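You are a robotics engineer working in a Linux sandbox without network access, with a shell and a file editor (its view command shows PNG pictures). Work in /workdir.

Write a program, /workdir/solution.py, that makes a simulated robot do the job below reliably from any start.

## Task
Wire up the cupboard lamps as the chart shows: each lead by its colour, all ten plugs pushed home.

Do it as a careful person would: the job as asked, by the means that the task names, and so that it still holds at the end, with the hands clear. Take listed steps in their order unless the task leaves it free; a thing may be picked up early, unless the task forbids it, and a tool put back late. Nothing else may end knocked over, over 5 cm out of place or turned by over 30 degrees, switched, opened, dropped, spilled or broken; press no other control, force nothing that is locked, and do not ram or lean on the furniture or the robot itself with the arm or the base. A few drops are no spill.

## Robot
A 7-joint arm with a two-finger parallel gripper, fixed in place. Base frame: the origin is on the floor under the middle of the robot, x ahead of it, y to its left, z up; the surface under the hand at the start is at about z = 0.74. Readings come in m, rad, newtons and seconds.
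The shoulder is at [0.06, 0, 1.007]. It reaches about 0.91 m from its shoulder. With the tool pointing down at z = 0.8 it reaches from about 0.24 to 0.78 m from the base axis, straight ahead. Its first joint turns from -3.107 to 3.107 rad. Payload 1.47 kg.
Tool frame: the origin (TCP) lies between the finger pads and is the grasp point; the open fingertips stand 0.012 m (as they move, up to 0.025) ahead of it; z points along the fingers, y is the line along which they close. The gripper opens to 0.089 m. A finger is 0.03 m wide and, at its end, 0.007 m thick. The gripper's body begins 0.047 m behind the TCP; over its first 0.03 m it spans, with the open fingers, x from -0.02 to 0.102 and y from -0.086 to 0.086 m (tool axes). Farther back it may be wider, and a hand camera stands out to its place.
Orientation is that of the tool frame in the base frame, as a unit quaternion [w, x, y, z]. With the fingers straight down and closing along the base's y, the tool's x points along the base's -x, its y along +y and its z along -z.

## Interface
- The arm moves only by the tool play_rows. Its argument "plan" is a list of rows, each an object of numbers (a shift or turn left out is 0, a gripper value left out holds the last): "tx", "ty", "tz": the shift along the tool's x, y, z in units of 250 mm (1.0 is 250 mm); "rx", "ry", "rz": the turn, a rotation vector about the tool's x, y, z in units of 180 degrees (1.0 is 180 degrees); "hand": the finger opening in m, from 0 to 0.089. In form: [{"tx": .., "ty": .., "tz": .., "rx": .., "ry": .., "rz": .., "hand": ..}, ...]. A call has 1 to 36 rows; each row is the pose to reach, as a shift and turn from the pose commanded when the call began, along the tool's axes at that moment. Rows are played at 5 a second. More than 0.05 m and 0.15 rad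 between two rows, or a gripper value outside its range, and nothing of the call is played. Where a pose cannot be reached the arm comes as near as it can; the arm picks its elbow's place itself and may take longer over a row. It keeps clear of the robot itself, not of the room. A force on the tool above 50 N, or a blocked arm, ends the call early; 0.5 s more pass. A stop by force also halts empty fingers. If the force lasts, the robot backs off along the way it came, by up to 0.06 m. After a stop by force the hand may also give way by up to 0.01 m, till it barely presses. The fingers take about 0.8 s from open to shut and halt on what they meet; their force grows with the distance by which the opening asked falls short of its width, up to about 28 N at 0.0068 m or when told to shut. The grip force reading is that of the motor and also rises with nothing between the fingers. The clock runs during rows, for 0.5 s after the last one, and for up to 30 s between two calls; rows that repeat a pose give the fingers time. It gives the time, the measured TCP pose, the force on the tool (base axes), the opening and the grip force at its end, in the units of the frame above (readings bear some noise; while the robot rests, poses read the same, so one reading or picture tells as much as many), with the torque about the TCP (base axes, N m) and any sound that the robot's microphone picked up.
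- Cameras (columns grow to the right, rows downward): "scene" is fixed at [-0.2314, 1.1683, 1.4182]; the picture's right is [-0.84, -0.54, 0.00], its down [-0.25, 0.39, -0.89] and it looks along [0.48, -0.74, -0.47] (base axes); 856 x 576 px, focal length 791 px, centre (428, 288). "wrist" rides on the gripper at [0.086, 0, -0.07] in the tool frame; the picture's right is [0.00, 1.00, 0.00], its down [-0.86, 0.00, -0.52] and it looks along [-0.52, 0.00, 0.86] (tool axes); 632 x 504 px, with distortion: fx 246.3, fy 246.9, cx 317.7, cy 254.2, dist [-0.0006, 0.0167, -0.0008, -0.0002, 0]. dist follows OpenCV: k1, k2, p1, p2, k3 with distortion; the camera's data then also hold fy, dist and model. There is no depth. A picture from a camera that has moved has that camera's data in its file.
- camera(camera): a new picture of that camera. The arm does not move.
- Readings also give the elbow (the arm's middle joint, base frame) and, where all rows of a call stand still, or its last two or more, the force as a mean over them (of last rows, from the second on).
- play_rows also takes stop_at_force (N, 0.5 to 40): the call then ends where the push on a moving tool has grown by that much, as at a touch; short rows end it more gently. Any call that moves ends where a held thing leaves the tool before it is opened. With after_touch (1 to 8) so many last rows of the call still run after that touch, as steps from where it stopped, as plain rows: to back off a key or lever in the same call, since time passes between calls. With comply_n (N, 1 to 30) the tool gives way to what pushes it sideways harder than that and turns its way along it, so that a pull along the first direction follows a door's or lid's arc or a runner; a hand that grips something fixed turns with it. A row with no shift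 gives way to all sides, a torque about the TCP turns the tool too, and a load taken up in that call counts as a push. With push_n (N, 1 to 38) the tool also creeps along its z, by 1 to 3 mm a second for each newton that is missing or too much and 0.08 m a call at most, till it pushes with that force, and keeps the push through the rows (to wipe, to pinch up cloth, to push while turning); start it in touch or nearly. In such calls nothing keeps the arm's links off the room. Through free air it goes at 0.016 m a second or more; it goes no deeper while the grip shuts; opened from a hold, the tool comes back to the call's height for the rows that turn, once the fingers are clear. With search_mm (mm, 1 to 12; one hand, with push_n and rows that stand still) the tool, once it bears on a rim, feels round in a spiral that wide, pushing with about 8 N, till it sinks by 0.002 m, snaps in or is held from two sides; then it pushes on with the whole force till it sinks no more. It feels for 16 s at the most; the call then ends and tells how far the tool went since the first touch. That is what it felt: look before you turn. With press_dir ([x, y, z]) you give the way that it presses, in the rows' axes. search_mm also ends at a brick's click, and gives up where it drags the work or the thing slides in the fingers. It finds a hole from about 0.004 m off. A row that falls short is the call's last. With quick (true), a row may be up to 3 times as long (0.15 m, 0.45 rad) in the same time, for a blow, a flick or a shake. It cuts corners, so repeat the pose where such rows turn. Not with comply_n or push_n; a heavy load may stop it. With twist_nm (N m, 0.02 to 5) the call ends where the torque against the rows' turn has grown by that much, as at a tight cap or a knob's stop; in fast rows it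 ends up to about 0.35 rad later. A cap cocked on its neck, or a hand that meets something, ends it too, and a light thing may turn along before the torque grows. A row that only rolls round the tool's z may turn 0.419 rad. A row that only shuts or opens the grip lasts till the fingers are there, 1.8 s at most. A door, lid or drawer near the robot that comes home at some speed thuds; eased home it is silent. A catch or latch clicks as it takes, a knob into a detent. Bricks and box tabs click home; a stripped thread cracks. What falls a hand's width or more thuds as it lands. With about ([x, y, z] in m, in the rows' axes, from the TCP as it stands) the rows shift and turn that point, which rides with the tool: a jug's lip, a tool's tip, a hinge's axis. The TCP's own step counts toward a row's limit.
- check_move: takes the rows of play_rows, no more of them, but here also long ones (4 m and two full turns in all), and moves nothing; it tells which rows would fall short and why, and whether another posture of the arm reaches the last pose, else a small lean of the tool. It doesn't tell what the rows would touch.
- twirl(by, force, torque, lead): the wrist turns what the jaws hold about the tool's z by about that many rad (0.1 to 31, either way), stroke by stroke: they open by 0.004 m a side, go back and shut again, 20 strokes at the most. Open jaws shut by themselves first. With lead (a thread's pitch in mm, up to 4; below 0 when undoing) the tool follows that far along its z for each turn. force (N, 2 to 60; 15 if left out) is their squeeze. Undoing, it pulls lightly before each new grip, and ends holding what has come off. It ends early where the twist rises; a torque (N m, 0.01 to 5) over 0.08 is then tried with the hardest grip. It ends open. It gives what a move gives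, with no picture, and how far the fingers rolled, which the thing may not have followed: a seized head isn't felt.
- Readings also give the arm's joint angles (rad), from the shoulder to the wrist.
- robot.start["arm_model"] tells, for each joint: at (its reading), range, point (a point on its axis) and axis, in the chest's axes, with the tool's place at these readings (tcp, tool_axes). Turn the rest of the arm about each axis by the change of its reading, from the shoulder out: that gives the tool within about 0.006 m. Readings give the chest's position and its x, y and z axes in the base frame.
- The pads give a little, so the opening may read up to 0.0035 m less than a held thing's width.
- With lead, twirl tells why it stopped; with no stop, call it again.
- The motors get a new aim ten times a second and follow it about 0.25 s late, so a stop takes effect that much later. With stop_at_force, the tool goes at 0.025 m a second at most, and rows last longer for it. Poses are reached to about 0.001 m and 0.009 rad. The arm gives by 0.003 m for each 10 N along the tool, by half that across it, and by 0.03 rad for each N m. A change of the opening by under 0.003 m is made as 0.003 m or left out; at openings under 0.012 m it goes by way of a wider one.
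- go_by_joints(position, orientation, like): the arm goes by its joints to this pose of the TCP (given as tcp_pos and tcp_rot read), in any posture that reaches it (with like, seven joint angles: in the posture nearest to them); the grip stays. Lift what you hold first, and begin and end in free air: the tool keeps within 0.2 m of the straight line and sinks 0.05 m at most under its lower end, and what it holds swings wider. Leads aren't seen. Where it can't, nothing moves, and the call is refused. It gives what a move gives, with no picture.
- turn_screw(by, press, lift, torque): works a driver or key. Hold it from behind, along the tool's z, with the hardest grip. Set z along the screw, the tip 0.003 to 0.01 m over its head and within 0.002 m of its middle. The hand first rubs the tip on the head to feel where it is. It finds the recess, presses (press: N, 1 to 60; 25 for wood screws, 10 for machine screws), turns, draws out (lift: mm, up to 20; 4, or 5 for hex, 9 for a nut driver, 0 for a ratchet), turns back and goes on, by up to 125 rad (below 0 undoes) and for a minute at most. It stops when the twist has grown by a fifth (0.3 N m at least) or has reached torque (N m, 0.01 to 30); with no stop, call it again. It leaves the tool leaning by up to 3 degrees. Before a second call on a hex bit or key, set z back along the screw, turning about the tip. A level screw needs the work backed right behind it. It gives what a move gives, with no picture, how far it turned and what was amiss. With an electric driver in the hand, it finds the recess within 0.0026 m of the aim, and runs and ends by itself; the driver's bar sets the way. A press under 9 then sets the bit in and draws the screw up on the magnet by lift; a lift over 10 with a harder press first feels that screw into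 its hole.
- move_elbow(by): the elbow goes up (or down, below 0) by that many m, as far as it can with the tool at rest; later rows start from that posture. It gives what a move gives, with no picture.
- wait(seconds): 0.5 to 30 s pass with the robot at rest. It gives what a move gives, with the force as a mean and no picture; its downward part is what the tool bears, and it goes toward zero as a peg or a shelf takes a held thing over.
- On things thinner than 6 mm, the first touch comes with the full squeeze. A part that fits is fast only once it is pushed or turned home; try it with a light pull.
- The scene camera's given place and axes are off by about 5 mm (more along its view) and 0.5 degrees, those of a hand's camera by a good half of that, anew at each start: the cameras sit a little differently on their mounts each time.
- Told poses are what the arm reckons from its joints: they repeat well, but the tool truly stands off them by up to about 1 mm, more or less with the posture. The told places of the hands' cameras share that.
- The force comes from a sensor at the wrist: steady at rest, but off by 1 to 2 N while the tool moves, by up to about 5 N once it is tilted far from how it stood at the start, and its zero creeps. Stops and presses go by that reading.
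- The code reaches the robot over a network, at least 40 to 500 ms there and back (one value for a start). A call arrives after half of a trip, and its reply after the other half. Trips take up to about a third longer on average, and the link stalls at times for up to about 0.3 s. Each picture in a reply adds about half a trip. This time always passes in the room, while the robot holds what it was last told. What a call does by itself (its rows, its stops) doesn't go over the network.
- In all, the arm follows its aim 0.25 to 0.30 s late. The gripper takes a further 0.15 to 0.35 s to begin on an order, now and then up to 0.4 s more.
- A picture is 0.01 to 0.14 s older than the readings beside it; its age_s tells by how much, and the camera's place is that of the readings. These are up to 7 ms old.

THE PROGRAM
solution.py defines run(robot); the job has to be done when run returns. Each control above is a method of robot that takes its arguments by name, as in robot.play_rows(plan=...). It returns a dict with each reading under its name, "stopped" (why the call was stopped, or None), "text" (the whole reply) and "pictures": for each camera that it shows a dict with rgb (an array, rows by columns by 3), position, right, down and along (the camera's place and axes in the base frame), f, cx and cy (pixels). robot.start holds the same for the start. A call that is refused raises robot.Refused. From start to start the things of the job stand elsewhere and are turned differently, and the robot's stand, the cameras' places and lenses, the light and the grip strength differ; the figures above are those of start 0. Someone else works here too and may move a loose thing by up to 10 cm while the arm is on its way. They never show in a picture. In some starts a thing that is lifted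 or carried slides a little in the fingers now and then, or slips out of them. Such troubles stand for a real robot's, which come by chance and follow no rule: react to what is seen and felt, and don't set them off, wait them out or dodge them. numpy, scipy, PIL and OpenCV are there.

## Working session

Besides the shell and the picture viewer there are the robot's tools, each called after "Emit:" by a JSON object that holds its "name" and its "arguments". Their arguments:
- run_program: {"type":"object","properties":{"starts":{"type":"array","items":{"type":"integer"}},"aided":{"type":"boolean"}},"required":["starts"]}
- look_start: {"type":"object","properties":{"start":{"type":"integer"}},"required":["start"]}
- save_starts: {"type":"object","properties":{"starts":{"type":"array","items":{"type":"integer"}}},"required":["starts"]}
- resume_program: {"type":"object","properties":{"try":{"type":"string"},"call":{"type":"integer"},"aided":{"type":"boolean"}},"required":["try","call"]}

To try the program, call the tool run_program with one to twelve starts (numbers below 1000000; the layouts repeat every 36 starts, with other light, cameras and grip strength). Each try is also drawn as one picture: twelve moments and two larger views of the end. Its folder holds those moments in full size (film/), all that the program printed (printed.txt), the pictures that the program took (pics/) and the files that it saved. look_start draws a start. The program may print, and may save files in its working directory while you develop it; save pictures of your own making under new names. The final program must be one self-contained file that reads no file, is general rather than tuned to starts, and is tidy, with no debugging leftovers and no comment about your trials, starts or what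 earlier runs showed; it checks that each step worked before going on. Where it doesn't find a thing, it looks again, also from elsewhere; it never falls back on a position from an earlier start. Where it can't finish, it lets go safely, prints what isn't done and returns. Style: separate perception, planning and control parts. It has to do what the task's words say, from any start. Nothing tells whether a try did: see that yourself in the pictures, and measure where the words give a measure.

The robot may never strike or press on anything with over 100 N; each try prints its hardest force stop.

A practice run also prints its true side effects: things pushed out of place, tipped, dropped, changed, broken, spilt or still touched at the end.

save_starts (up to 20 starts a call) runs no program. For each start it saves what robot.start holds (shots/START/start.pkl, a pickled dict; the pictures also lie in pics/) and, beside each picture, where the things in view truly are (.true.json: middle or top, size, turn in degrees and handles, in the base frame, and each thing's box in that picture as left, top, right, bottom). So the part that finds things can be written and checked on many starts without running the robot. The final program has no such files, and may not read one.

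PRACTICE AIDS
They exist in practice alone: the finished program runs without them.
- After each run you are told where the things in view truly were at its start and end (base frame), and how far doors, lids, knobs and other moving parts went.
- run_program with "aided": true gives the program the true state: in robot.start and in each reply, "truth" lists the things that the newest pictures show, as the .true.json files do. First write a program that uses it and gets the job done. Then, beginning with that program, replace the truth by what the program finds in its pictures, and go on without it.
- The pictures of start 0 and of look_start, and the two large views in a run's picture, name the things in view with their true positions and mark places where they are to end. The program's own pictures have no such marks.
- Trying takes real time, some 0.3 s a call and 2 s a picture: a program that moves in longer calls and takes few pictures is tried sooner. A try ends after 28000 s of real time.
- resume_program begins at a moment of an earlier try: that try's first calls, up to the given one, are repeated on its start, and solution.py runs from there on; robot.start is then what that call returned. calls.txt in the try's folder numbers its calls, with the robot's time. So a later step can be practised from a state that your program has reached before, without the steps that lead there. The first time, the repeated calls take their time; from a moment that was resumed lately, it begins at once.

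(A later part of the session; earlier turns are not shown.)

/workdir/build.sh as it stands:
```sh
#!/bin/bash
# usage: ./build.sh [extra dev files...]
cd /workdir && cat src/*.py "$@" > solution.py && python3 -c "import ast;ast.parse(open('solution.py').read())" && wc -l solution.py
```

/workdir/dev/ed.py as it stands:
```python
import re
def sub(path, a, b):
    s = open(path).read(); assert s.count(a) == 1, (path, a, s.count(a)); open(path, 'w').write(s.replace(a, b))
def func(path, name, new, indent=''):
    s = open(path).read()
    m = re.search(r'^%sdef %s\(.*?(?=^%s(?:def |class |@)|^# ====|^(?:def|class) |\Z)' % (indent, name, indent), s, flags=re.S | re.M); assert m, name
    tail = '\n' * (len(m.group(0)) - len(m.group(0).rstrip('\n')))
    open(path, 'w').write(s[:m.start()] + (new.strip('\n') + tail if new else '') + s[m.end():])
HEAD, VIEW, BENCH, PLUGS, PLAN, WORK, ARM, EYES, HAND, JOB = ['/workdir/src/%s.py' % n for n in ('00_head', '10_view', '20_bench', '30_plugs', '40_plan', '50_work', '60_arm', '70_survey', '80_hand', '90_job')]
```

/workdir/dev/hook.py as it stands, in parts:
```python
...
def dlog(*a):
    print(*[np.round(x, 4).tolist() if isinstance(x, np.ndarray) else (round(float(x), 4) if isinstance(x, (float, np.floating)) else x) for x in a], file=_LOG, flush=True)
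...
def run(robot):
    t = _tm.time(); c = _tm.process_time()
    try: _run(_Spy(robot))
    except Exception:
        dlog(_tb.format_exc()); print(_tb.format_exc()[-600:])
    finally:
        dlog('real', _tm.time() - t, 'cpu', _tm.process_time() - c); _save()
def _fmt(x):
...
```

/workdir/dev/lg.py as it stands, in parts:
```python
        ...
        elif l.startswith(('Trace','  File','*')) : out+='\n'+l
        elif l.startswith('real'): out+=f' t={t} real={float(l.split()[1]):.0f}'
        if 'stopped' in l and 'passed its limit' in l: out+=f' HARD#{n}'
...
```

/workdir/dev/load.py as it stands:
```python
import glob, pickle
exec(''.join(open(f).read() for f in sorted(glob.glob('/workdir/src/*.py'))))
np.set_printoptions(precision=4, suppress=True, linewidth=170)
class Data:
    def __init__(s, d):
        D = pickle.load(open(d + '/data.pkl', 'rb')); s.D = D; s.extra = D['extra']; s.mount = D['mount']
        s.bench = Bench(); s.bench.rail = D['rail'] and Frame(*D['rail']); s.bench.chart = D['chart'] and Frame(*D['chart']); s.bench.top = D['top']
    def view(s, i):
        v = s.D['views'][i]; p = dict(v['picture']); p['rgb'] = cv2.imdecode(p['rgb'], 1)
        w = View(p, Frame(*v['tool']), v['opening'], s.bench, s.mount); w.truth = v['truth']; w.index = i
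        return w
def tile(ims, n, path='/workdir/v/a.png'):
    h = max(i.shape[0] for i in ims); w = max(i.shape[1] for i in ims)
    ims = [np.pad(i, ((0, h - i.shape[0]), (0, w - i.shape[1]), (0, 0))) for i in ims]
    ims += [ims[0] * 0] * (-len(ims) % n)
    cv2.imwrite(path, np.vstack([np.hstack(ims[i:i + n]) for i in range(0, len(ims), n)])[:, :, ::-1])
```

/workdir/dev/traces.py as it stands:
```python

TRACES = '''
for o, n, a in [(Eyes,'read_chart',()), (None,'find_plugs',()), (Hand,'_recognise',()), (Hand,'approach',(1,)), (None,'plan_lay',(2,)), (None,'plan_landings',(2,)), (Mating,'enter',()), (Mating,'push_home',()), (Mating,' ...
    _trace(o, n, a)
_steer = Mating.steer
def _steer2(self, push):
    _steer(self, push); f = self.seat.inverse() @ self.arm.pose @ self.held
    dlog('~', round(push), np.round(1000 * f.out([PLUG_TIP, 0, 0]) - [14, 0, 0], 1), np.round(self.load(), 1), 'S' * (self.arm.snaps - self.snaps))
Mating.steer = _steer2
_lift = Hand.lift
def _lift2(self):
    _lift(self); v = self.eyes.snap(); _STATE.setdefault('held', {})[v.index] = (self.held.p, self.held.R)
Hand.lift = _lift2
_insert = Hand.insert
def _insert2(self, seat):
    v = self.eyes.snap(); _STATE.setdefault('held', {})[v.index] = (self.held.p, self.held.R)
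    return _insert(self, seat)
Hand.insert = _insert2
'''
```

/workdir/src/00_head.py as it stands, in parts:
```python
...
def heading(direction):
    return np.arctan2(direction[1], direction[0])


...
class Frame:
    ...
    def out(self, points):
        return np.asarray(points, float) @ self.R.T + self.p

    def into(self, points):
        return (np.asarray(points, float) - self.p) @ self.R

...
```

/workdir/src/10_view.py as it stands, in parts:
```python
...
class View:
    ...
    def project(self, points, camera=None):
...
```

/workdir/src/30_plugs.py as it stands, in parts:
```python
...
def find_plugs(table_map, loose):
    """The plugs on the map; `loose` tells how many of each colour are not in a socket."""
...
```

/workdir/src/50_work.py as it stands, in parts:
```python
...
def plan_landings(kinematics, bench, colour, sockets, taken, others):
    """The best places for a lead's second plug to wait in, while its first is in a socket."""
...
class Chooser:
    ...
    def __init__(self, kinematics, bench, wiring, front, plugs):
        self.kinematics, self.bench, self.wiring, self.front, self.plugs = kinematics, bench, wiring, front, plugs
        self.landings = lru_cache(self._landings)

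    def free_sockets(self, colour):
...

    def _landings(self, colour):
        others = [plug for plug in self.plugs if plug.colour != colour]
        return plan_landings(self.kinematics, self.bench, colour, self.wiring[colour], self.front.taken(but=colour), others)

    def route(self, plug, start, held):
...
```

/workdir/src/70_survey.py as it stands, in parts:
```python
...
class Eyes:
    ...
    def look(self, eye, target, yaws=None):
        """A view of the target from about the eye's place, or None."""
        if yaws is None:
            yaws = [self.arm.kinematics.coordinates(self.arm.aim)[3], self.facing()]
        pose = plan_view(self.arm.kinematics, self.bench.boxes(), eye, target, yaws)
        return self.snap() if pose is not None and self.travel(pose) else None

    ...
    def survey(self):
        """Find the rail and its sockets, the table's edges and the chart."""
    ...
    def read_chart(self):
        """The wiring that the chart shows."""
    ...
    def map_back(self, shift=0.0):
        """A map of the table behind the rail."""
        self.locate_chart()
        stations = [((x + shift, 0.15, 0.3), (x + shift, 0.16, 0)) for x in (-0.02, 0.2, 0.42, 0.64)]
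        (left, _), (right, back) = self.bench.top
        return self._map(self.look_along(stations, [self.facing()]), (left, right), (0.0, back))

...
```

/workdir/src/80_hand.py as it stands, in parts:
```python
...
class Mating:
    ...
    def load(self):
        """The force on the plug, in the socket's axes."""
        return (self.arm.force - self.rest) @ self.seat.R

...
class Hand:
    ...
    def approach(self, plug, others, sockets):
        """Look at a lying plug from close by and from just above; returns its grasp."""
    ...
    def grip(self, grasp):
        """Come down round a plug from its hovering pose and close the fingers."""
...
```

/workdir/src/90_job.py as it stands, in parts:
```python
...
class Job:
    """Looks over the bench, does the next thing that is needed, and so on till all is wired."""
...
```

Emit:
{"name": "run_program", "arguments": {"starts": [2,7,6,9,10,11,12,13], "aided": true}}

```text
start 2: the simulator could not run this start; take another

start 7: the program ran to its end; ended at 1116 s after 527 calls; force stops 0; side effects: none; picture: runs/015_start7/film.png
truly, at the start (base frame, m): black lead middle [0.498, 0.384, 0.743]; black plug middle [0.453, 0.475, 0.746], turned 116.0 degrees; black plug middle [0.543, 0.292, 0.746], turned 126.0 degrees; grey lead middle [0.528, 0.481, 0.744]; grey plug middle [0.578, 0.569, 0.746], turned -158.0 degrees; grey plug middle [0.468, 0.399, 0.747], turned -128.0 degrees; red lead middle [0.586, 0.014, 0.743]; red plug middle [0.602, 0.125, 0.746], turned -104.0 degrees; red plug middle [0.57, -0.096, 0.746], turned -99.0 degrees; yellow lead middle [0.539, -0.031, 0.743]; yellow plug middle [0.554, 0.155, 0.746], turned -179.0 degrees; yellow plug middle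 [0.523, -0.217, 0.746], turned -165.0 degrees; blue lead middle [0.782, 0.164, 0.742]; blue plug middle [0.799, 0.435, 0.746], turned -171.0 degrees; blue plug middle [0.766, -0.108, 0.746], turned -145.0 degrees
truly, at the end (base frame, m): black lead middle [0.56, 0.397, 0.769]; black plug middle [0.615, 0.441, 0.775], turned -3.0 degrees; black plug middle [0.615, 0.356, 0.776], turned -23.0 degrees; grey lead middle [0.561, 0.264, 0.767]; grey plug middle [0.616, 0.221, 0.776], turned 11.0 degrees; grey plug middle [0.615, 0.306, 0.775], turned -167.0 degrees; red lead middle [0.559, 0.054, 0.766]; red plug middle [0.616, 0.001, 0.776], turned 66.0 degrees; red plug middle [0.616, 0.106, 0.776], turned -164.0 degrees; yellow lead middle [0.539, 0.025, 0.758]; yellow plug middle [0.616, -0.099, 0.776], turned 90.0 degrees; yellow plug middle [0.615, 0.141, 0.775], turned 174.0 degrees; blue lead middle [0.511, -0.01, 0.754]; blue plug middle [0.616, -0.199, 0.776], turned 90.0 degrees; blue plug middle [0.615, 0.176, 0.775], turned 173.0 degrees; basket divider middle [0.735, 0.834, 0.809], turned -90.0 degrees
All ten plugs are home.

start 6: the program did not end by itself; ended at 553 s after 293 calls; force stops 0; side effects: pel grey lead b is still touched; picture: runs/015_start6/film.png
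truly, at the start (base frame, m): black lead middle [0.384, 0.435, 0.743]; black plug middle [0.389, 0.537, 0.746], turned -92.0 degrees; black plug middle [0.38, 0.334, 0.746], turned -91.0 degrees; grey lead middle [0.319, 0.41, 0.743]; grey plug middle [0.301, 0.511, 0.746], turned -80.0 degrees; grey plug middle [0.336, 0.31, 0.746], turned -83.0 degrees; red lead middle [0.356, 0.102, 0.743]; red plug middle [0.342, 0.213, 0.746], turned -88.0 degrees; red plug middle [0.37, -0.009, 0.746], turned -84.0 degrees; yellow lead middle [0.244, 0.071, 0.743]; yellow plug middle [0.227, 0.257, 0.746], turned -169.0 degrees; yellow plug middle [0.26, -0.115, 0.746], turned -155.0 degrees; blue lead middle [0.592, 0.255, 0.742]; blue plug middle [0.566, 0.525, 0.746], turned -162.0 degrees; blue plug middle [0.619, -0.016, 0.746], turned -136.0 degrees
truly, at the end (base frame, m): black lead middle [0.387, 0.437, 0.77]; black plug middle [0.415, 0.406, 0.776], turned 177.0 degrees; black plug middle [0.415, 0.491, 0.776], turned 152.0 degrees; grey lead middle [0.356, 0.313, 0.768]; grey plug middle [0.416, 0.271, 0.776], turned 90.0 degrees; grey plug middle [0.407, 0.356, 0.776], turned 108.0 degrees; red lead middle [0.358, 0.104, 0.766]; red plug middle [0.416, 0.051, 0.776], turned -166.0 degrees; red plug middle [0.416, 0.156, 0.776], turned 166.0 degrees; yellow lead middle [0.244, 0.071, 0.743]; yellow plug middle [0.227, 0.257, 0.746], turned -169.0 degrees; yellow plug middle [0.26, -0.115, 0.746], turned -155.0 degrees; blue lead middle [0.592, 0.255, 0.742]; blue plug middle [0.566, 0.525, 0.746], turned -162.0 degrees; wiring chart middle [0.761, 0.17, 0.873], turned -85.0 degrees

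start 9: the program ran to its end; ended at 994 s after 509 calls; force stops 0; side effects: none; picture: runs/015_start9/film.png
truly, at the start (base frame, m): black lead middle [0.511, 0.33, 0.743]; black plug middle [0.465, 0.421, 0.746], turned -62.0 degrees; black plug middle [0.557, 0.239, 0.746], turned -62.0 degrees; grey lead middle [0.57, 0.426, 0.743]; grey plug middle [0.55, 0.525, 0.746], turned -79.0 degrees; grey plug middle [0.59, 0.326, 0.746], turned -81.0 degrees; red lead middle [0.567, 0.045, 0.743]; red plug middle [0.56, 0.157, 0.746], turned -92.0 degrees; red plug middle [0.573, -0.067, 0.746], turned -88.0 degrees; yellow lead middle [0.54, -0.024, 0.743]; yellow plug middle [0.496, 0.157, 0.746], turned -168.0 degrees; yellow plug middle [0.584, -0.205, 0.746], turned -155.0 degrees; blue lead middle [0.782, 0.083, 0.742]; blue plug middle [0.757, 0.353, 0.746], turned -163.0 degrees; blue plug middle [0.808, -0.188, 0.746], turned -136.0 degrees
truly, at the end (base frame, m): black lead middle [0.561, 0.398, 0.769]; black plug middle [0.615, 0.441, 0.776], turned -169.0 degrees; black plug middle [0.616, 0.356, 0.776], turned -126.0 degrees; grey lead middle [0.561, 0.264, 0.767]; grey plug middle [0.615, 0.221, 0.775], turned 5.0 degrees; grey plug middle [0.616, 0.306, 0.776], turned -167.0 degrees; red lead middle [0.558, 0.054, 0.766]; red plug middle [0.615, 0.106, 0.775], turned -1.0 degrees; red plug middle [0.616, 0.001, 0.776], turned 5.0 degrees; yellow lead middle [0.54, 0.025, 0.757]; yellow plug middle [0.616, 0.141, 0.776], turned -27.0 degrees; yellow plug middle [0.616, -0.099, 0.776], turned -90.0 degrees; blue lead middle [0.511, -0.008, 0.755]; blue plug middle [0.616, -0.199, 0.776], turned 90.0 degrees; blue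 plug middle [0.616, 0.176, 0.776], turned 94.0 degrees
All ten plugs are home.

start 10: the program ran to its end; ended at 954 s after 528 calls; force stops 0; side effects: none; picture: runs/015_start10/film.png
truly, at the start (base frame, m): black lead middle [0.407, 0.332, 0.743]; black plug middle [0.417, 0.433, 0.746], turned -95.0 degrees; black plug middle [0.396, 0.231, 0.746], turned -95.0 degrees; grey lead middle [0.336, 0.353, 0.743]; grey plug middle [0.362, 0.451, 0.746], turned -105.0 degrees; grey plug middle [0.311, 0.254, 0.746], turned -107.0 degrees; red lead middle [0.403, -0.04, 0.743]; red plug middle [0.393, 0.072, 0.746], turned -90.0 degrees; red plug middle [0.413, -0.151, 0.746], turned -86.0 degrees; yellow lead middle [0.453, 0.056, 0.743]; yellow plug middle [0.456, 0.243, 0.746], turned -175.0 degrees; yellow plug middle [0.45, -0.13, 0.746], turned -161.0 degrees; blue lead middle [0.605, 0.195, 0.742]; blue plug middle [0.611, 0.467, 0.746], turned -169.0 degrees; blue plug middle [0.598, -0.077, 0.746], turned -143.0 degrees
truly, at the end (base frame, m): black lead middle [0.434, 0.388, 0.769]; black plug middle [0.466, 0.441, 0.776], turned -79.0 degrees; black plug middle [0.466, 0.356, 0.776], turned 67.0 degrees; grey lead middle [0.411, 0.264, 0.768]; grey plug middle [0.466, 0.306, 0.776], turned 16.0 degrees; grey plug middle [0.466, 0.221, 0.776], turned -113.0 degrees; red lead middle [0.408, 0.054, 0.767]; red plug middle [0.466, 0.001, 0.776], turned 30.0 degrees; red plug middle [0.466, 0.106, 0.776], turned 133.0 degrees; yellow lead middle [0.389, 0.024, 0.758]; yellow plug middle [0.466, -0.099, 0.776], turned 90.0 degrees; yellow plug middle [0.466, 0.141, 0.776], turned 90.0 degrees; blue lead middle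 [0.362, -0.008, 0.754]; blue plug middle [0.465, 0.176, 0.775], turned 3.0 degrees; blue plug middle [0.466, -0.199, 0.776], turned -90.0 degrees
All ten plugs are home.

start 11: the program did not end by itself; ended at 258 s after 171 calls; force stops 0; side effects: none; picture: runs/015_start11/film.png
truly, at the start (base frame, m): black lead middle [0.454, 0.521, 0.745]; black plug middle [0.404, 0.61, 0.746], turned -53.0 degrees; black plug middle [0.504, 0.432, 0.746], turned -67.0 degrees; grey lead middle [0.457, 0.537, 0.743]; grey plug middle [0.483, 0.635, 0.746], turned -101.0 degrees; grey plug middle [0.427, 0.44, 0.746], turned -102.0 degrees; red lead middle [0.459, 0.103, 0.745]; red plug middle [0.519, 0.197, 0.746], turned -127.0 degrees; red plug middle [0.406, 0.005, 0.746], turned -107.0 degrees; yellow lead middle [0.473, 0.115, 0.743]; yellow plug middle [0.449, 0.298, 0.746], turned -97.0 degrees; yellow plug middle [0.496, -0.068, 0.746], turned -103.0 degrees; blue lead middle [0.744, 0.155, 0.742]; blue plug middle [0.756, 0.426, 0.746], turned -170.0 degrees
truly, at the end (base frame, m): black lead middle [0.476, 0.485, 0.756]; black plug middle [0.566, 0.456, 0.776], turned -177.0 degrees; black plug middle [0.403, 0.552, 0.746], turned -167.0 degrees; grey lead middle [0.454, 0.538, 0.743]; grey plug middle [0.483, 0.635, 0.746], turned -73.0 degrees; grey plug middle [0.426, 0.44, 0.746], turned -39.0 degrees; red lead middle [0.508, 0.154, 0.767]; red plug middle [0.566, 0.206, 0.776], turned -56.0 degrees; red plug middle [0.566, 0.101, 0.776], turned 44.0 degrees; yellow lead middle [0.473, 0.115, 0.743]; yellow plug middle [0.449, 0.298, 0.746], turned -86.0 degrees; yellow plug middle [0.496, -0.068, 0.746], turned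 -99.0 degrees; blue plug middle [0.756, 0.426, 0.746], turned -170.0 degrees

start 12: the program ran to its end; ended at 1119 s after 508 calls; force stops 0; side effects: none; picture: runs/015_start12/film.png
truly, at the start (base frame, m): black lead middle [0.441, 0.314, 0.743]; black plug middle [0.427, 0.415, 0.746], turned -81.0 degrees; black plug middle [0.455, 0.214, 0.746], turned -81.0 degrees; grey lead middle [0.466, 0.384, 0.743]; grey plug middle [0.445, 0.483, 0.746], turned -78.0 degrees; grey plug middle [0.486, 0.284, 0.746], turned -81.0 degrees; red lead middle [0.49, -0.095, 0.743]; red plug middle [0.496, 0.016, 0.746], turned -99.0 degrees; red plug middle [0.483, -0.207, 0.746], turned -94.0 degrees; yellow lead middle [0.446, -0.123, 0.743]; yellow plug middle [0.406, 0.059, 0.746], turned -169.0 degrees; yellow plug middle [0.487, -0.306, 0.746], turned -156.0 degrees; blue lead middle [0.654, 0.12, 0.742]; blue plug middle [0.65, 0.392, 0.746], turned -167.0 degrees; blue plug middle [0.659, -0.152, 0.746], turned -140.0 degrees; wiring chart middle [0.838, 0.114, 0.873], turned -79.0 degrees
truly, at the end (base frame, m): black lead middle [0.46, 0.348, 0.77]; black plug middle [0.516, 0.306, 0.776], turned 63.0 degrees; black plug middle [0.516, 0.391, 0.776], turned -8.0 degrees; grey lead middle [0.461, 0.214, 0.767]; grey plug middle [0.516, 0.171, 0.776], turned -32.0 degrees; grey plug middle [0.516, 0.256, 0.776], turned 41.0 degrees; red lead middle [0.459, 0.004, 0.767]; red plug middle [0.516, 0.056, 0.776], turned -81.0 degrees; red plug middle [0.516, -0.049, 0.776], turned -89.0 degrees; yellow lead middle [0.44, -0.025, 0.756]; yellow plug middle [0.516, 0.091, 0.776], turned 0.0 degrees; yellow plug middle [0.516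, -0.149, 0.775], turned -90.0 degrees; blue lead middle [0.411, -0.059, 0.755]; blue plug middle [0.516, -0.249, 0.776], turned 90.0 degrees; blue plug middle [0.516, 0.126, 0.776], turned 174.0 degrees
All ten plugs are home.

start 13: the program ran to its end; ended at 977 s after 518 calls; force stops 0; side effects: none; picture: runs/015_start13/film.png
truly, at the start (base frame, m): black lead middle [0.44, 0.361, 0.743]; black plug middle [0.447, 0.462, 0.746], turned -93.0 degrees; black plug middle [0.433, 0.259, 0.746], turned -93.0 degrees; grey lead middle [0.329, 0.399, 0.743]; grey plug middle [0.286, 0.491, 0.746], turned -65.0 degrees; grey plug middle [0.372, 0.307, 0.746], turned -67.0 degrees; red lead middle [0.357, 0.037, 0.743]; red plug middle [0.305, 0.137, 0.747], turned -62.0 degrees; red plug middle [0.408, -0.062, 0.746], turned -57.0 degrees; yellow lead middle [0.337, 0.026, 0.743]; yellow plug middle [0.316, 0.211, 0.746], turned -165.0 degrees; yellow plug middle [0.358, -0.16, 0.746], turned -164.0 degrees; blue lead middle [0.609, 0.063, 0.742]; blue plug middle [0.597, 0.334, 0.746], turned -165.0 degrees; blue plug middle [0.621, -0.209, 0.746], turned -139.0 degrees
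truly, at the end (base frame, m): black lead middle [0.411, 0.398, 0.769]; black plug middle [0.466, 0.441, 0.776], turned -111.0 degrees; black plug middle [0.465, 0.356, 0.777], turned -18.0 degrees; grey lead middle [0.411, 0.264, 0.768]; grey plug middle [0.466, 0.306, 0.776], turned 105.0 degrees; red lead middle [0.409, 0.054, 0.766]; red plug middle [0.466, 0.106, 0.776], turned 136.0 degrees; red plug middle [0.466, 0.001, 0.776], turned -83.0 degrees; yellow lead middle [0.39, 0.025, 0.758]; yellow plug middle [0.466, 0.141, 0.776], turned 91.0 degrees; blue lead middle [0.361, -0.008, 0.755]; blue plug middle [0.466, -0.199, 0.776], turned 90.0 degrees
All ten plugs are home.
```

```bash
cd /workdir; dev/lg.py 015; for s in 2 6 11; do echo == $s; ls runs/015_start$s; tail -n 3 runs/015_start$s/log.txt | cut -c1-300; cat runs/015_start$s/printed.txt; tail -n 2 runs/015_start$s/calls.txt | cut -c1-300; done; free -m; df -h /workdir; dmesg 2>/dev/null | tail -5; cat /sys/fs/cgroup/memory.events /sys/fs/cgroup/memory.max /sys/fs/cgroup/memory.peak 2>/dev/null
```

```text
015_start2: |44 bla 8N |89 bla 16N |135 gre 9N |180 gre 16N
015_start6: |44 red 11N |92 red 16N |137 bla 13N |187 bla 16N |234 gre 10N |280 gre
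015_start7: |44 bla 17N |91 bla 29N |147 gre 12N |194 gre 15N |240 red 11N |288 red 17N |334 yel 16N |383 yel 9N |439 blu 12N |488 blu 13N t=1115.8 real=2342
015_start9: |44 bla 19N |92 bla 12N |136 gre 13N |184 gre 15N |229 red 24N |279 red 8N |320 yel 14N |367 yel 11N |423 blu 11N |471 blu 13N t=993.5 real=2247
015_start10: |46 red 10N |91 red 12N |135 bla 10N |180 bla 14N |229 gre 12N |276 gre 16N |324 yel 18N |375 yel 14N |434 blu 17N |483 blu 17N t=953.5 real=2221
015_start11: |43 red 9N |88 red 10N |130 bla 11N
015_start12: |46 red 8N |90 red 11N |133 bla 8N |177 bla 12N |220 gre 13N |268 gre 17N |314 yel 17N |362 yel 16N |421 blu 10N |469 blu 13N t=1118.5 real=2324
015_start13: |46 bla 13N |93 bla 15N |138 gre 17N |188 gre 8N |229 red 12N |276 red 13N |320 yel 16N |369 yel 17N |430 blu 10N |476 blu 18N t=976.5 real=2214
== 2
log.txt
pics
printed.txt
solution.py
  #219 view 44
  #220 go_b 0  t 369.8 [0.3536, -0.0881, 0.9599] ypr [0.1, -0.1, -0.0] F [0.1, -0.2, 0.1] w 0.022 q [-0.3, -0.6, -0.0, 2.6, -0.0, 1.1, -0.3] 
  #221 view 45
== 6
calls.txt
film
film.png
log.txt
pics
printed.txt
solution.py
~ 7 [-1.5, 0.2, 0.2] [0.1, 0.1, -0.1] 
  #292 play 1  t 550.2 [0.4004, 0.3565, 0.7963] ypr [-0.2, -0.1, 0.0] F [-0.7, -0.3, 1.1] w 0.0133 q [1.0, 0.3, -0.2, 2.1, 0.1, 0.7, 0.7] 
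~ 7 [0.8, 0.0, 0.7] [-0.6, -0.2, 1.5] 
292 550.2 s play_rows
293 552.5 s play_rows
== 11
calls.txt
film
film.png
log.txt
pics
printed.txt
solution.py
  #169 view 36
  #170 go_b 0  t 258.0 [0.4552, -0.0876, 0.9598] ypr [0.1, -0.1, -0.1] F [0.4, 0.3, -0.3] w 0.0221 q [-0.2, -0.2, -0.0, 2.3, -0.0, 1.1, -0.2] 
  #171 view 37
170 258.0 s go_by_joints
171 258.1 s camera
               total        used        free      shared  buff/cache   available
Mem:            3984         348        3498          13         362        3635
Swap:              0           0           0
Filesystem      Size  Used Avail Use% Mounted on
/dev/vda        252G  4.4G   77G   6% /tail: cannot open 'runs/015_start2/calls.txt' for reading: No such file or directory
```

```bash
cd /workdir; python3 - <<'E'
exec(open('dev/ed.py').read())
sub(WORK, "        self.landings = lru_cache(self._landings)\n", "        self.planned = {}  # colour: landings\n")
sub(WORK, '''    def _landings(self, colour):
        others = [plug for plug in self.plugs if plug.colour != colour]
        return plan_landings(self.kinematics, self.bench, colour, self.wiring[colour], self.front.taken(but=colour), others)
''', '''    def landings(self, colour):
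        if colour not in self.planned:
            others, taken = [plug for plug in self.plugs if plug.colour != colour], self.front.taken(but=colour)
            self.planned[colour] = plan_landings(self.kinematics, self.bench, colour, self.wiring[colour], taken, others)
        return self.planned[colour]
''')
sub('dev/hook.py', "dlog('real', _tm.time() - t, 'cpu', _tm.process_time() - c)", "dlog('real', _tm.time() - t, 'cpu', _tm.process_time() - c, 'rss', __import__('resource').getrusage(0).ru_maxrss // 1024)")
sub('dev/lg.py', "real={float(l.split()[1]):.0f}'", "real={float(l.split()[1]):.0f} '+' '.join(l.split()[2:]).replace(' ','=',1)")
E
grep real runs/015_*/log.txt; ls runs/011_start5; cat dev/x2.py | head -30; ls dev
```

```text
runs/015_start10/log.txt:real 2220.5645 cpu 146.2299
runs/015_start12/log.txt:real 2323.8215 cpu 146.5006
runs/015_start13/log.txt:real 2213.8826 cpu 147.1323
runs/015_start7/log.txt:real 2342.0238 cpu 145.1226
runs/015_start9/log.txt:real 2247.3648 cpu 152.3094
calls.txt
data.pkl
film
film.png
log.txt
pics
printed.txt
solution.py
def run(robot):
    job = resumed_job(robot); arm, hand, b = job.arm, job.hand, job.bench
    hand.held = grasp_pose(level_frame(0, 0, TABLE_Z + PLUG_HALF, 0), 0, 0, 0.001)[1]; hand.colour = 'grey'
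    seat = b.seat('dimmer OUT')
    def tool(back, y=0, z=0): return seat.offset((-back, y / 1000, z / 1000)) @ hand.held.inverse()
    def rep(tag):
        f = seat.inverse() @ hand.plug_frame()
        dlog('*', tag, 'tip', np.round(f.out([PLUG_TIP, 0, 0]) * 1000 - [14, 0, 0], 1), 'rot', np.round(np.degrees(Rotation.from_matrix(f.R).as_rotvec()), 1), 'F', np.round(arm.force - rest, 1), 'M', arm.reply['moment'], 'aim', np.round(1000 * (arm.aim.p - arm.pose.p), 1), [l[:100] for l in arm.reply['text'].split('\n') if l.startswith(('heard', 'stopped'))] or '')
    def servo(target, most=0.0015):
        f = (arm.force - rest) @ seat.R
        shift = np.r_[np.clip(0.0006 * (target + f[0]), -most, most), np.clip(0.00025 * f[1:], -0.001, 0.001)]
        want = (seat @ hand.held.inverse()).R
        rv = 0.6 * turn_between(arm.pose.R, want)
        tip = hand.held.out([PLUG_TIP, 0, 0])
        aim = arm.aim.offset(tip, rv).offset(-tip).shifted(seat.R @ shift)
        arm._play([aim], free=False)
    arm.move(tool(STANDOFF), speed=0.05); rest = arm.force
    for k, (y, z) in enumerate([(0, 0), (0, -2), (2.5, 0), (0, 3), (-4, 0)]):
        arm.move(tool(0.012, y, z), speed=0.02); rest = arm.force; rep('start %s %s' % (y, z))
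        for i in range(9):
            servo(5); rep('  in')
        for i in range(14):
            servo(-15); rep('  out')
            if hand.depth(seat) < 0: break
        arm.aim = arm.pose
    arm.move(tool(0.012, 0, 0), speed=0.02)
    for i in range(30):
        servo(40, 0.0015); rep('  push')
        if arm.heard('snap') or (arm.force - rest)[0] < -36: break
    for i in range(4):
ba0.py
bak
base0.py
base1.py
base2.py
cam0.py
collect.py
ed.py
fp0.py
fp1.py
hook.py
ih0.py
kin0.py
la0.py
la1.py
lg.py
load.py
mem.py
mkstate.py
pl0.py
s0.py
state.py
t1.py
t2.py
traces.py
x1.py
x2.py
```

Emit:
{"name": "look_start", "arguments": {"start": 5}}

```text
clock: 0.0
tcp_pos: [0.4351, -0.1583, 0.9947]
tcp_rot: [0.0, 0.0, 1.0, 0.0]
ft_force: [0.0, 0.0, 0.0]
moment: [0.0, 0.0, 0.0]
width: 0.0889
finger_force: 0.1
joint angles: [-0.611, -0.23, 0.194, 2.199, 0.047, 1.169, 2.7]
elbow: [0.0519, 0.018, 1.304]
chest position: [0.0, 0.0001, 1.0071]
chest axes: [[1.0, 0.0004, 0.0], [-0.0004, 1.0, 0.0], [0.0, 0.0, 1.0]]
pictures: runs/016_start5/pics/000_scene.png, runs/016_start5/pics/000_wrist.png
```

View /workdir/runs/016_start5/pics/000_scene.png

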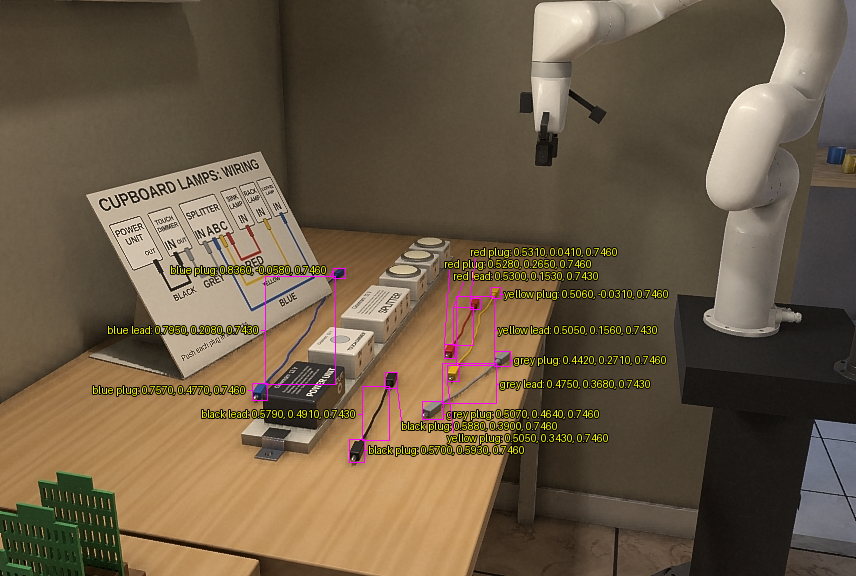

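```bash
cd /workdir; grep -n "view\|^>\|^!" runs/011_start5/log.txt | cut -c1-150 | tail -60; python3 - <<'E'
exec(open('/workdir/dev/load.py').read())
d=Data('/workdir/runs/010_start5'); print(len(d.D['views']), d.bench.rail.p, d.bench.chart.p, np.degrees(heading(d.bench.chart.R[:,0])), d.bench.top)
E
```

```text
1043:  #901 view 335
1045:  #903 view 336
1047:  #905 view 337
1049:  #907 view 338
1050:> find_plugs  -> [black F([0.6131, 0.4839, 0.7463] ypr[-178.0, -0.0, -0.0]) m0.59, black F([0.6129, 0.3485, 0.7448] ypr[-179.0, -1.0, -0.0]) m0.5
1052:  #909 view 339
1054:  #911 view 340
1056:  #913 view 341
1058:  #915 view 342
1060:  #917 view 343
1062:  #919 view 344
1063:! step  SETBACK the chart was not found
1068:  #924 view 345
1070:  #926 view 346
1072:  #928 view 347
1074:  #930 view 348
1075:> find_plugs  -> [black F([0.6137, 0.4845, 0.7463] ypr[-179.0, -0.0, -0.0]) m0.59, black F([0.613, 0.3488, 0.7445] ypr[-179.0, -0.0, -0.0]) m0.53
1077:  #932 view 349
1079:  #934 view 350
1081:  #936 view 351
1083:  #938 view 352
1085:  #940 view 353
1087:  #942 view 354
1088:! step  SETBACK the chart was not found
1093:  #947 view 355
1095:  #949 view 356
1097:  #951 view 357
1099:  #953 view 358
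1100:> find_plugs  -> [black F([0.6135, 0.4846, 0.7463] ypr[-178.0, -0.0, -0.0]) m0.58, black F([0.6134, 0.3489, 0.7446] ypr[-179.0, -0.0, -0.0]) m0.5
1102:  #955 view 359
1104:  #957 view 360
1106:  #959 view 361
1108:  #961 view 362
1110:  #963 view 363
1112:  #965 view 364
1113:! step  SETBACK the chart was not found
1118:  #970 view 365
1120:  #972 view 366
1122:  #974 view 367
1124:  #976 view 368
1125:> find_plugs  -> [black F([0.6128, 0.4843, 0.7463] ypr[-178.0, -0.0, -0.0]) m0.58, black F([0.6132, 0.3489, 0.7446] ypr[-180.0, -0.0, -0.0]) m0.5
1127:  #978 view 369
1129:  #980 view 370
1131:  #982 view 371
1133:  #984 view 372
1135:  #986 view 373
1137:  #988 view 374
1138:! step  SETBACK the chart was not found
1143:  #993 view 375
1145:  #995 view 376
1147:  #997 view 377
1149:  #999 view 378
1150:> find_plugs  -> [black F([0.6128, 0.4843, 0.7463] ypr[-178.0, -0.0, -0.0]) m0.59, black F([0.6131, 0.349, 0.7447] ypr[-179.0, -0.0, -0.0]) m0.51
1152:  #1001 view 379
1154:  #1003 view 380
1156:  #1005 view 381
1158:  #1007 view 382
1160:  #1009 view 383
1162:  #1011 view 384
1163:! step  SETBACK the chart was not found
32 [0.6297 0.4912 0.74  ] [0.8484 0.259  0.74  ] -100.00960422334943 ((np.float64(-0.30399999999999994), np.float64(-0.23199999999999987)), (np.float64(0.8960000000000011), 0.3))
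```

```bash
cd /workdir; python3 - <<'E'
exec(open('/workdir/dev/load.py').read())
d=Data('/workdir/runs/010_start5'); b=d.bench
corner=b.chart.out([0.21,0,0])
ims=[]
c=[]
for i in range(32):
    v=d.view(i); px=v.project(corner); dist=np.linalg.norm(v.camera.p-corner)
    if 40<px[0]<590 and 40<px[1]<400 and v.camera.into(corner)[2]>0: c.append((dist,i,px))
for dist,i,px in sorted(c,key=lambda x:x[0])[:6]:
    v=d.view(i); print(i,dist,px, b.chart.into(v.camera.p))
    M=np.array([[4,0,250-4*px[0]],[0,4,200-4*px[1]]]); ims.append(cv2.warpAffine(v.rgb,M,(500,400),flags=cv2.INTER_CUBIC))
tile(ims,3)
E
```

```text
17 0.21945694491449305 [183.6001 289.8395] [0.3057 0.0918 0.1749]
18 0.22549473313530397 [255.0759 247.4032] [ 0.3265 -0.036   0.1897]
6 0.3541679045084488 [ 85.7256 358.631 ] [ 0.3893 -0.2613  0.1581]
4 0.38054396450945527 [509.1732 392.5329] [ 0.0729 -0.3173  0.1593]
1 0.5423198706306954 [385.9557  80.2757] [ 0.1465 -0.3195  0.4336]
0 0.5531089302936995 [225.9732  79.0515] [ 0.4221 -0.2703  0.4335]
```

View /workdir/v/a.png

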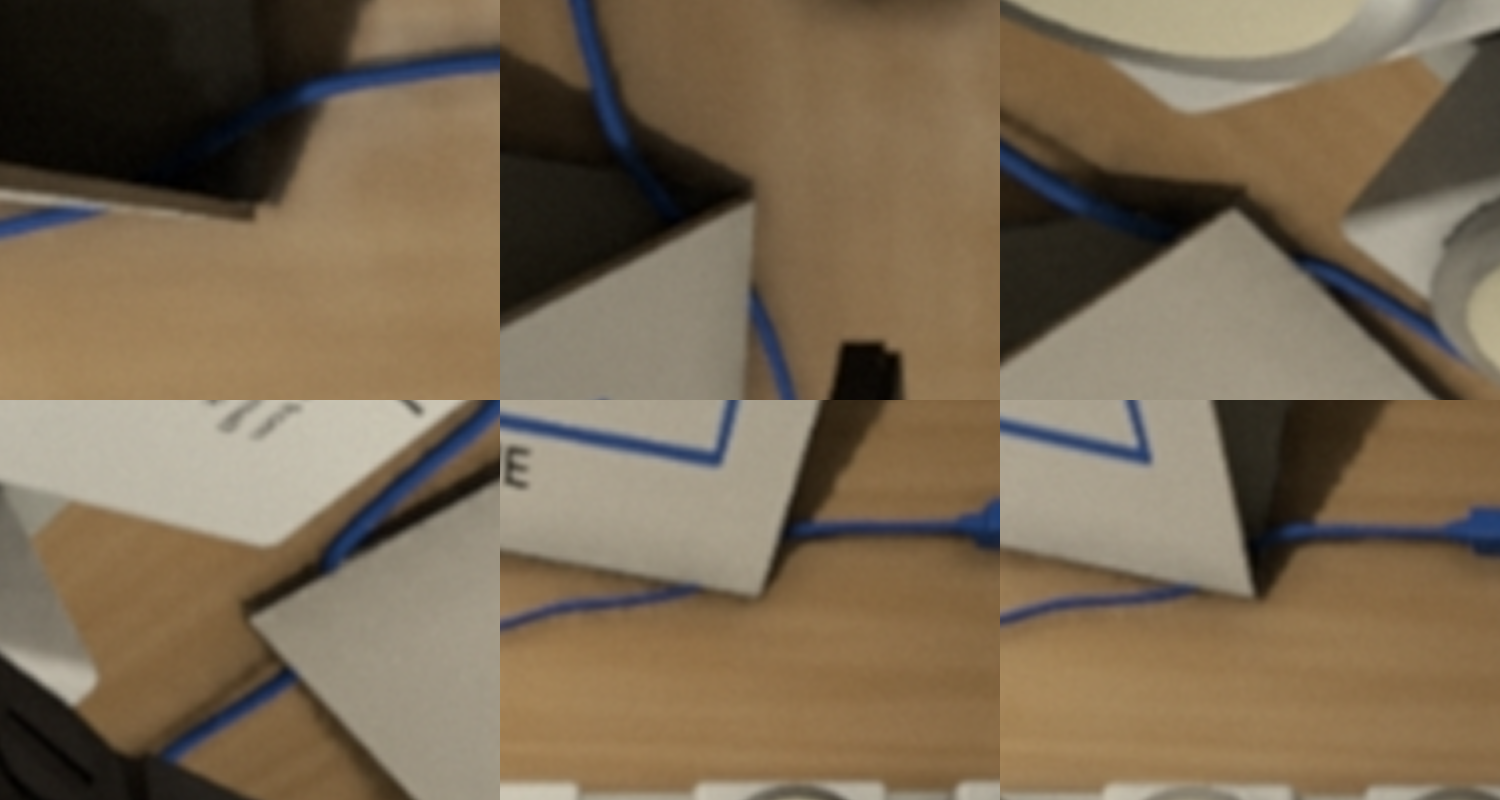

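```bash
cd /workdir; grep -n "approach blue" runs/011_start5/log.txt | head -3 | cut -c1-250; n=$(grep -n "approach blue" runs/011_start5/log.txt | head -1 | cut -d: -f1); sed -n "$((n-14)),$((n+22))p" runs/011_start5/log.txt | cut -c1-230; cat shots/32/pics/000_scene.true.json | python3 -c "
import json,sys
for t in json.load(sys.stdin): print(str(t)[:250])" | grep -i "blue\|chart"
```

```text
sed: invalid option -- '1'
Usage: sed [OPTION]... {script-only-if-no-other-script} [input-file]...

  -n, --quiet, --silent
                 suppress automatic printing of pattern space
      --debug
                 annotate program execution
  -e script, --expression=script
                 add the script to the commands to be executed
  -f script-file, --file=script-file
                 add the contents of script-file to the commands to be executed
  --follow-symlinks
                 follow symlinks when processing in place
  -i[SUFFIX], --in-place[=SUFFIX]
                 edit files in place (makes backup if SUFFIX supplied)
  -l N, --line-length=N
                 specify the desired line-wrap length for the 'l' command
  --posix
                 disable all GNU extensions.
  -E, -r, --regexp-extended
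                 use extended regular expressions in the script
                 (for portability use POSIX -E).
  -s, --separate
                 consider files as separate rather than as a single,
                 continuous long stream.
      --sandbox
                 operate in sandbox mode (disable e/r/w commands).
  -u, --unbuffered
                 load minimal amounts of data from the input files and flush
                 the output buffers more often
  -z, --null-data
                 separate lines by NUL characters
      --help     display this help and exit
      --version  output version information and exit

If no -e, --expression, -f, or --file option is given, then the first
non-option argument is taken as the sed script to interpret.  All
remaining arguments are names of input files; if no input files are
specified, then the standard input is read.

GNU sed home page: <https://www.gnu.org/software/sed/>.
General help using GNU software: <https://www.gnu.org/gethelp/>.
```

```bash
cd /workdir; n=$(grep -n "passed its limit" runs/011_start5/log.txt | head -1 | cut -d: -f1); sed -n "$((n-22)),$((n+3))p" runs/011_start5/log.txt | cut -c1-260; ls shots/32/pics; head -c 1200 shots/32/pics/000_scene.true.json
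```

```text
  #298 view 84
> find_plugs  -> [blue F([0.7572, 0.4758, 0.7464] ypr[99.0, -0.0, -0.0]) m0.93, blue F([0.8368, -0.0575, 0.7468] ypr[-92.0, 0.0, 1.0]) m0.87]
  #299 go_b 0  t 531.4 [0.7506, -0.0518, 0.8657] F [0.0, -0.1, -0.2] w 0.0221 q [-0.1, 0.9, 0.0, 0.9, -0.0, 1.3, 0.0] 
  #300 play 3  t 532.6 [0.7507, -0.0507, 0.8468] F [0.0, -0.1, -0.3] w 0.0221 q [-0.1, 0.9, 0.0, 1.0, -0.0, 1.2, 0.0] 
  #301 view 85
> _recognise  -> blue F([0.837, -0.0587, 0.7467] ypr[-92.0, -1.0, 1.0]) m0.97
  #302 play 2  t 534.1 [0.7511, -0.0504, 0.8653] F [-0.2, 0.0, -0.2] w 0.0221 q [-0.1, 0.9, 0.0, 0.9, -0.0, 1.3, 0.0] 
  #303 go_b 0  t 536.6 [0.819, -0.0518, 0.8654] F [0.0, -0.2, 0.2] w 0.0221 q [-0.1, 1.0, 0.0, 0.9, 0.0, 1.0, 1.5] 
  #304 play 4  t 538.1 [0.8185, -0.0519, 0.8228] F [0.1, 0.0, -0.1] w 0.0221 q [-0.1, 1.1, 0.0, 0.9, 0.0, 0.9, 1.5] 
  #305 view 86
> _recognise  -> blue F([0.837, -0.0583, 0.7463] ypr[-92.0, -1.0, 1.0]) m0.92
  #306 play 4  t 540.9 [0.8275, -0.0524, 0.7895] F [0.2, 0.0, -0.4] w 0.0221 q [-0.1, 1.2, -0.0, 0.8, 0.0, 0.9, 1.5] 
  #307 play 8 {'stop_at_force': 5} t 543.1 [0.832, -0.052, 0.7702] F [0.1, -0.1, 0.0] w 0.0221 q [-0.1, 1.3, -0.0, 0.7, 0.0, 1.0, 1.5] 
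  #308 play 1  t 545.1 [0.8319, -0.052, 0.7707] F [1.2, 0.2, 2.5] w 0.014 q [-0.1, 1.2, -0.0, 0.7, 0.0, 0.9, 1.5] 
  #309 play 4 {'stop_at_force': 12.0} t 547.7 [0.8203, -0.0516, 0.8128] F [0.1, 0.6, -0.7] w 0.014 q [-0.1, 1.1, -0.0, 0.9, 0.0, 0.9, 1.5] 
> take blue F([0.8368, -0.0575, 0.7468] ypr[-92.0, 0.0, 1.0]) m0.87 -> None
  #310 view 87
> plan_lay blue F([0.501, -0.2726, 0.7464] ypr[-99.0, 0.0, 0.0]) -> [[F([0.8207, -0.0517, 0.863] ypr[-92.0, 0.0, -166.0]), F([0.7412, 0.1241, 1.4086] ypr[0.0, -74.0, 180.0])], [F([0.4797, -0.2963, 1.4086] ypr[0.0, -74.0, 180.0]), F([0.4797, -0.2963, 1.315] ypr
  #311 play 33 {'stop_at_force': 12.0} t 574.1 [0.7406, 0.1242, 1.4081] F [0.1, -0.2, -2.2] w 0.0135 q [0.2, 0.2, -0.0, 1.2, -0.5, 0.5, 0.5] 
  #312 play 36  t 582.0 [0.486, -0.2864, 1.408] F [0.1, -0.3, -2.2] w 0.0133 q [0.3, -0.6, -0.8, 1.8, 0.4, 0.6, -0.8] 
  #313 play 5  t 583.6 [0.4798, -0.2965, 1.4078] F [0.2, 0.0, -2.3] w 0.0133 q [0.3, -0.6, -0.8, 1.7, 0.4, 0.7, -0.8] 
  #314 play 9  t 586.1 [0.4799, -0.2962, 1.3149] F [0.6, 0.1, 0.1] w 0.0133 q [0.3, -0.7, -0.8, 2.1, 0.4, 0.5, -0.9] 
  #315 play 36  t 592.2 [0.5267, -0.0711, 1.1553] F [-0.1, -0.1, 3.2] w 0.0133 q [-0.1, -0.5, -0.0, 2.4, 0.0, 0.5, -0.2] ['stops so far: 1, the hardest at 63 N', 'stopped in row 28: the force on the tool passed its limit at 63 N (the readings are from after th
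! lay_out  SETBACK the blue lead could not be moved on
! step  SETBACK the blue lead could not be moved on
  #316 play 11 {'stop_at_force': 4} t 593.1 [0.5265, -0.07, 1.156] F [-0.1, 0.3, 2.2] w 0.0133 q [-0.1, -0.5, -0.0, 2.4, 0.0, 0.5, -0.2] ['stops so far: 1, the hardest at 63 N', "stopped in row 1: the force on the tool changed by as much as was asked; the comm
000_scene.json
000_scene.png
000_scene.true.json
000_wrist.json
000_wrist.png
000_wrist.true.json
{"time_s": 0.0, "things": [{"name": "black lead", "centre": [0.407, 0.352, 0.743], "corners": [[0.407, 0.432, 0.746], [0.406, 0.272, 0.746], [0.406, 0.272, 0.746], [0.407, 0.432, 0.746]], "top_z": 0.746, "box": [386, 336, 431, 381]}, {"name": "black plug", "centre": [0.407, 0.454, 0.746], "size": [0.013, 0.013, 0.048], "yaw": -89.0, "tilt": 90, "foot_top_z": [0.74, 0.753], "box": [369, 380, 387, 398]}, {"name": "black plug", "centre": [0.406, 0.251, 0.746], "size": [0.013, 0.013, 0.048], "yaw": -89.0, "tilt": 90, "foot_top_z": [0.74, 0.753], "box": [428, 324, 443, 338]}, {"name": "grey lead", "centre": [0.365, 0.516, 0.743], "corners": [[0.325, 0.447, 0.746], [0.325, 0.447, 0.746], [0.405, 0.586, 0.746], [0.405, 0.586, 0.746]], "top_z": 0.746, "box": [334, 400, 429, 438]}, {"name": "grey plug", "centre": [0.415, 0.605, 0.746], "size": [0.013, 0.013, 0.048], "yaw": -120.0, "tilt": 90, "foot_top_z": [0.74, 0.753], "box": [301, 435, 335, 453]}, {"name": "grey plug", "centre": [0.315, 0.428, 0.746], "size": [0.013, 0.013, 0.048], "yaw": -122.0, "tilt": 90, "foot_top_z": [0.74, 0.753], "box": [428, 388, 455, 403]}, {"name": "red lead", "centre": [0.442, -0.012, 0.743], "corners": [[0.44
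```

```bash
cd /workdir; cat > dev/x3.py <<'E'
def run(robot):
    job = Job(robot); eyes, hand, arm, b = job.eyes, job.hand, job.arm, job.bench
    eyes.survey(); job.wiring = eyes.read_chart()
    back = eyes.map_back()
    plugs = find_plugs(back, Counter(blue=2))
    dlog('chart', _fmt(b.chart), [b.chart.into(p.frame.p) for p in plugs])
    for eye in ((0.30, -0.03, 0.14), (0.18, -0.08, 0.14)):
        eyes.look(b.chart.out(eye), b.chart.out([0.2, 0, 0]))
    plug = max(plugs, key=lambda p: b.chart.into(p.frame.p)[0])
    grasp = hand.approach(plug, plugs, job.wiring['blue'])
    hand.grip(grasp)
    dlog('held', hand.held.p, Rotation.from_matrix(hand.held.R).as_rotvec())
E
./build.sh dev/traces.py dev/x3.py dev/hook.py
```

```text
1909 solution.py
```

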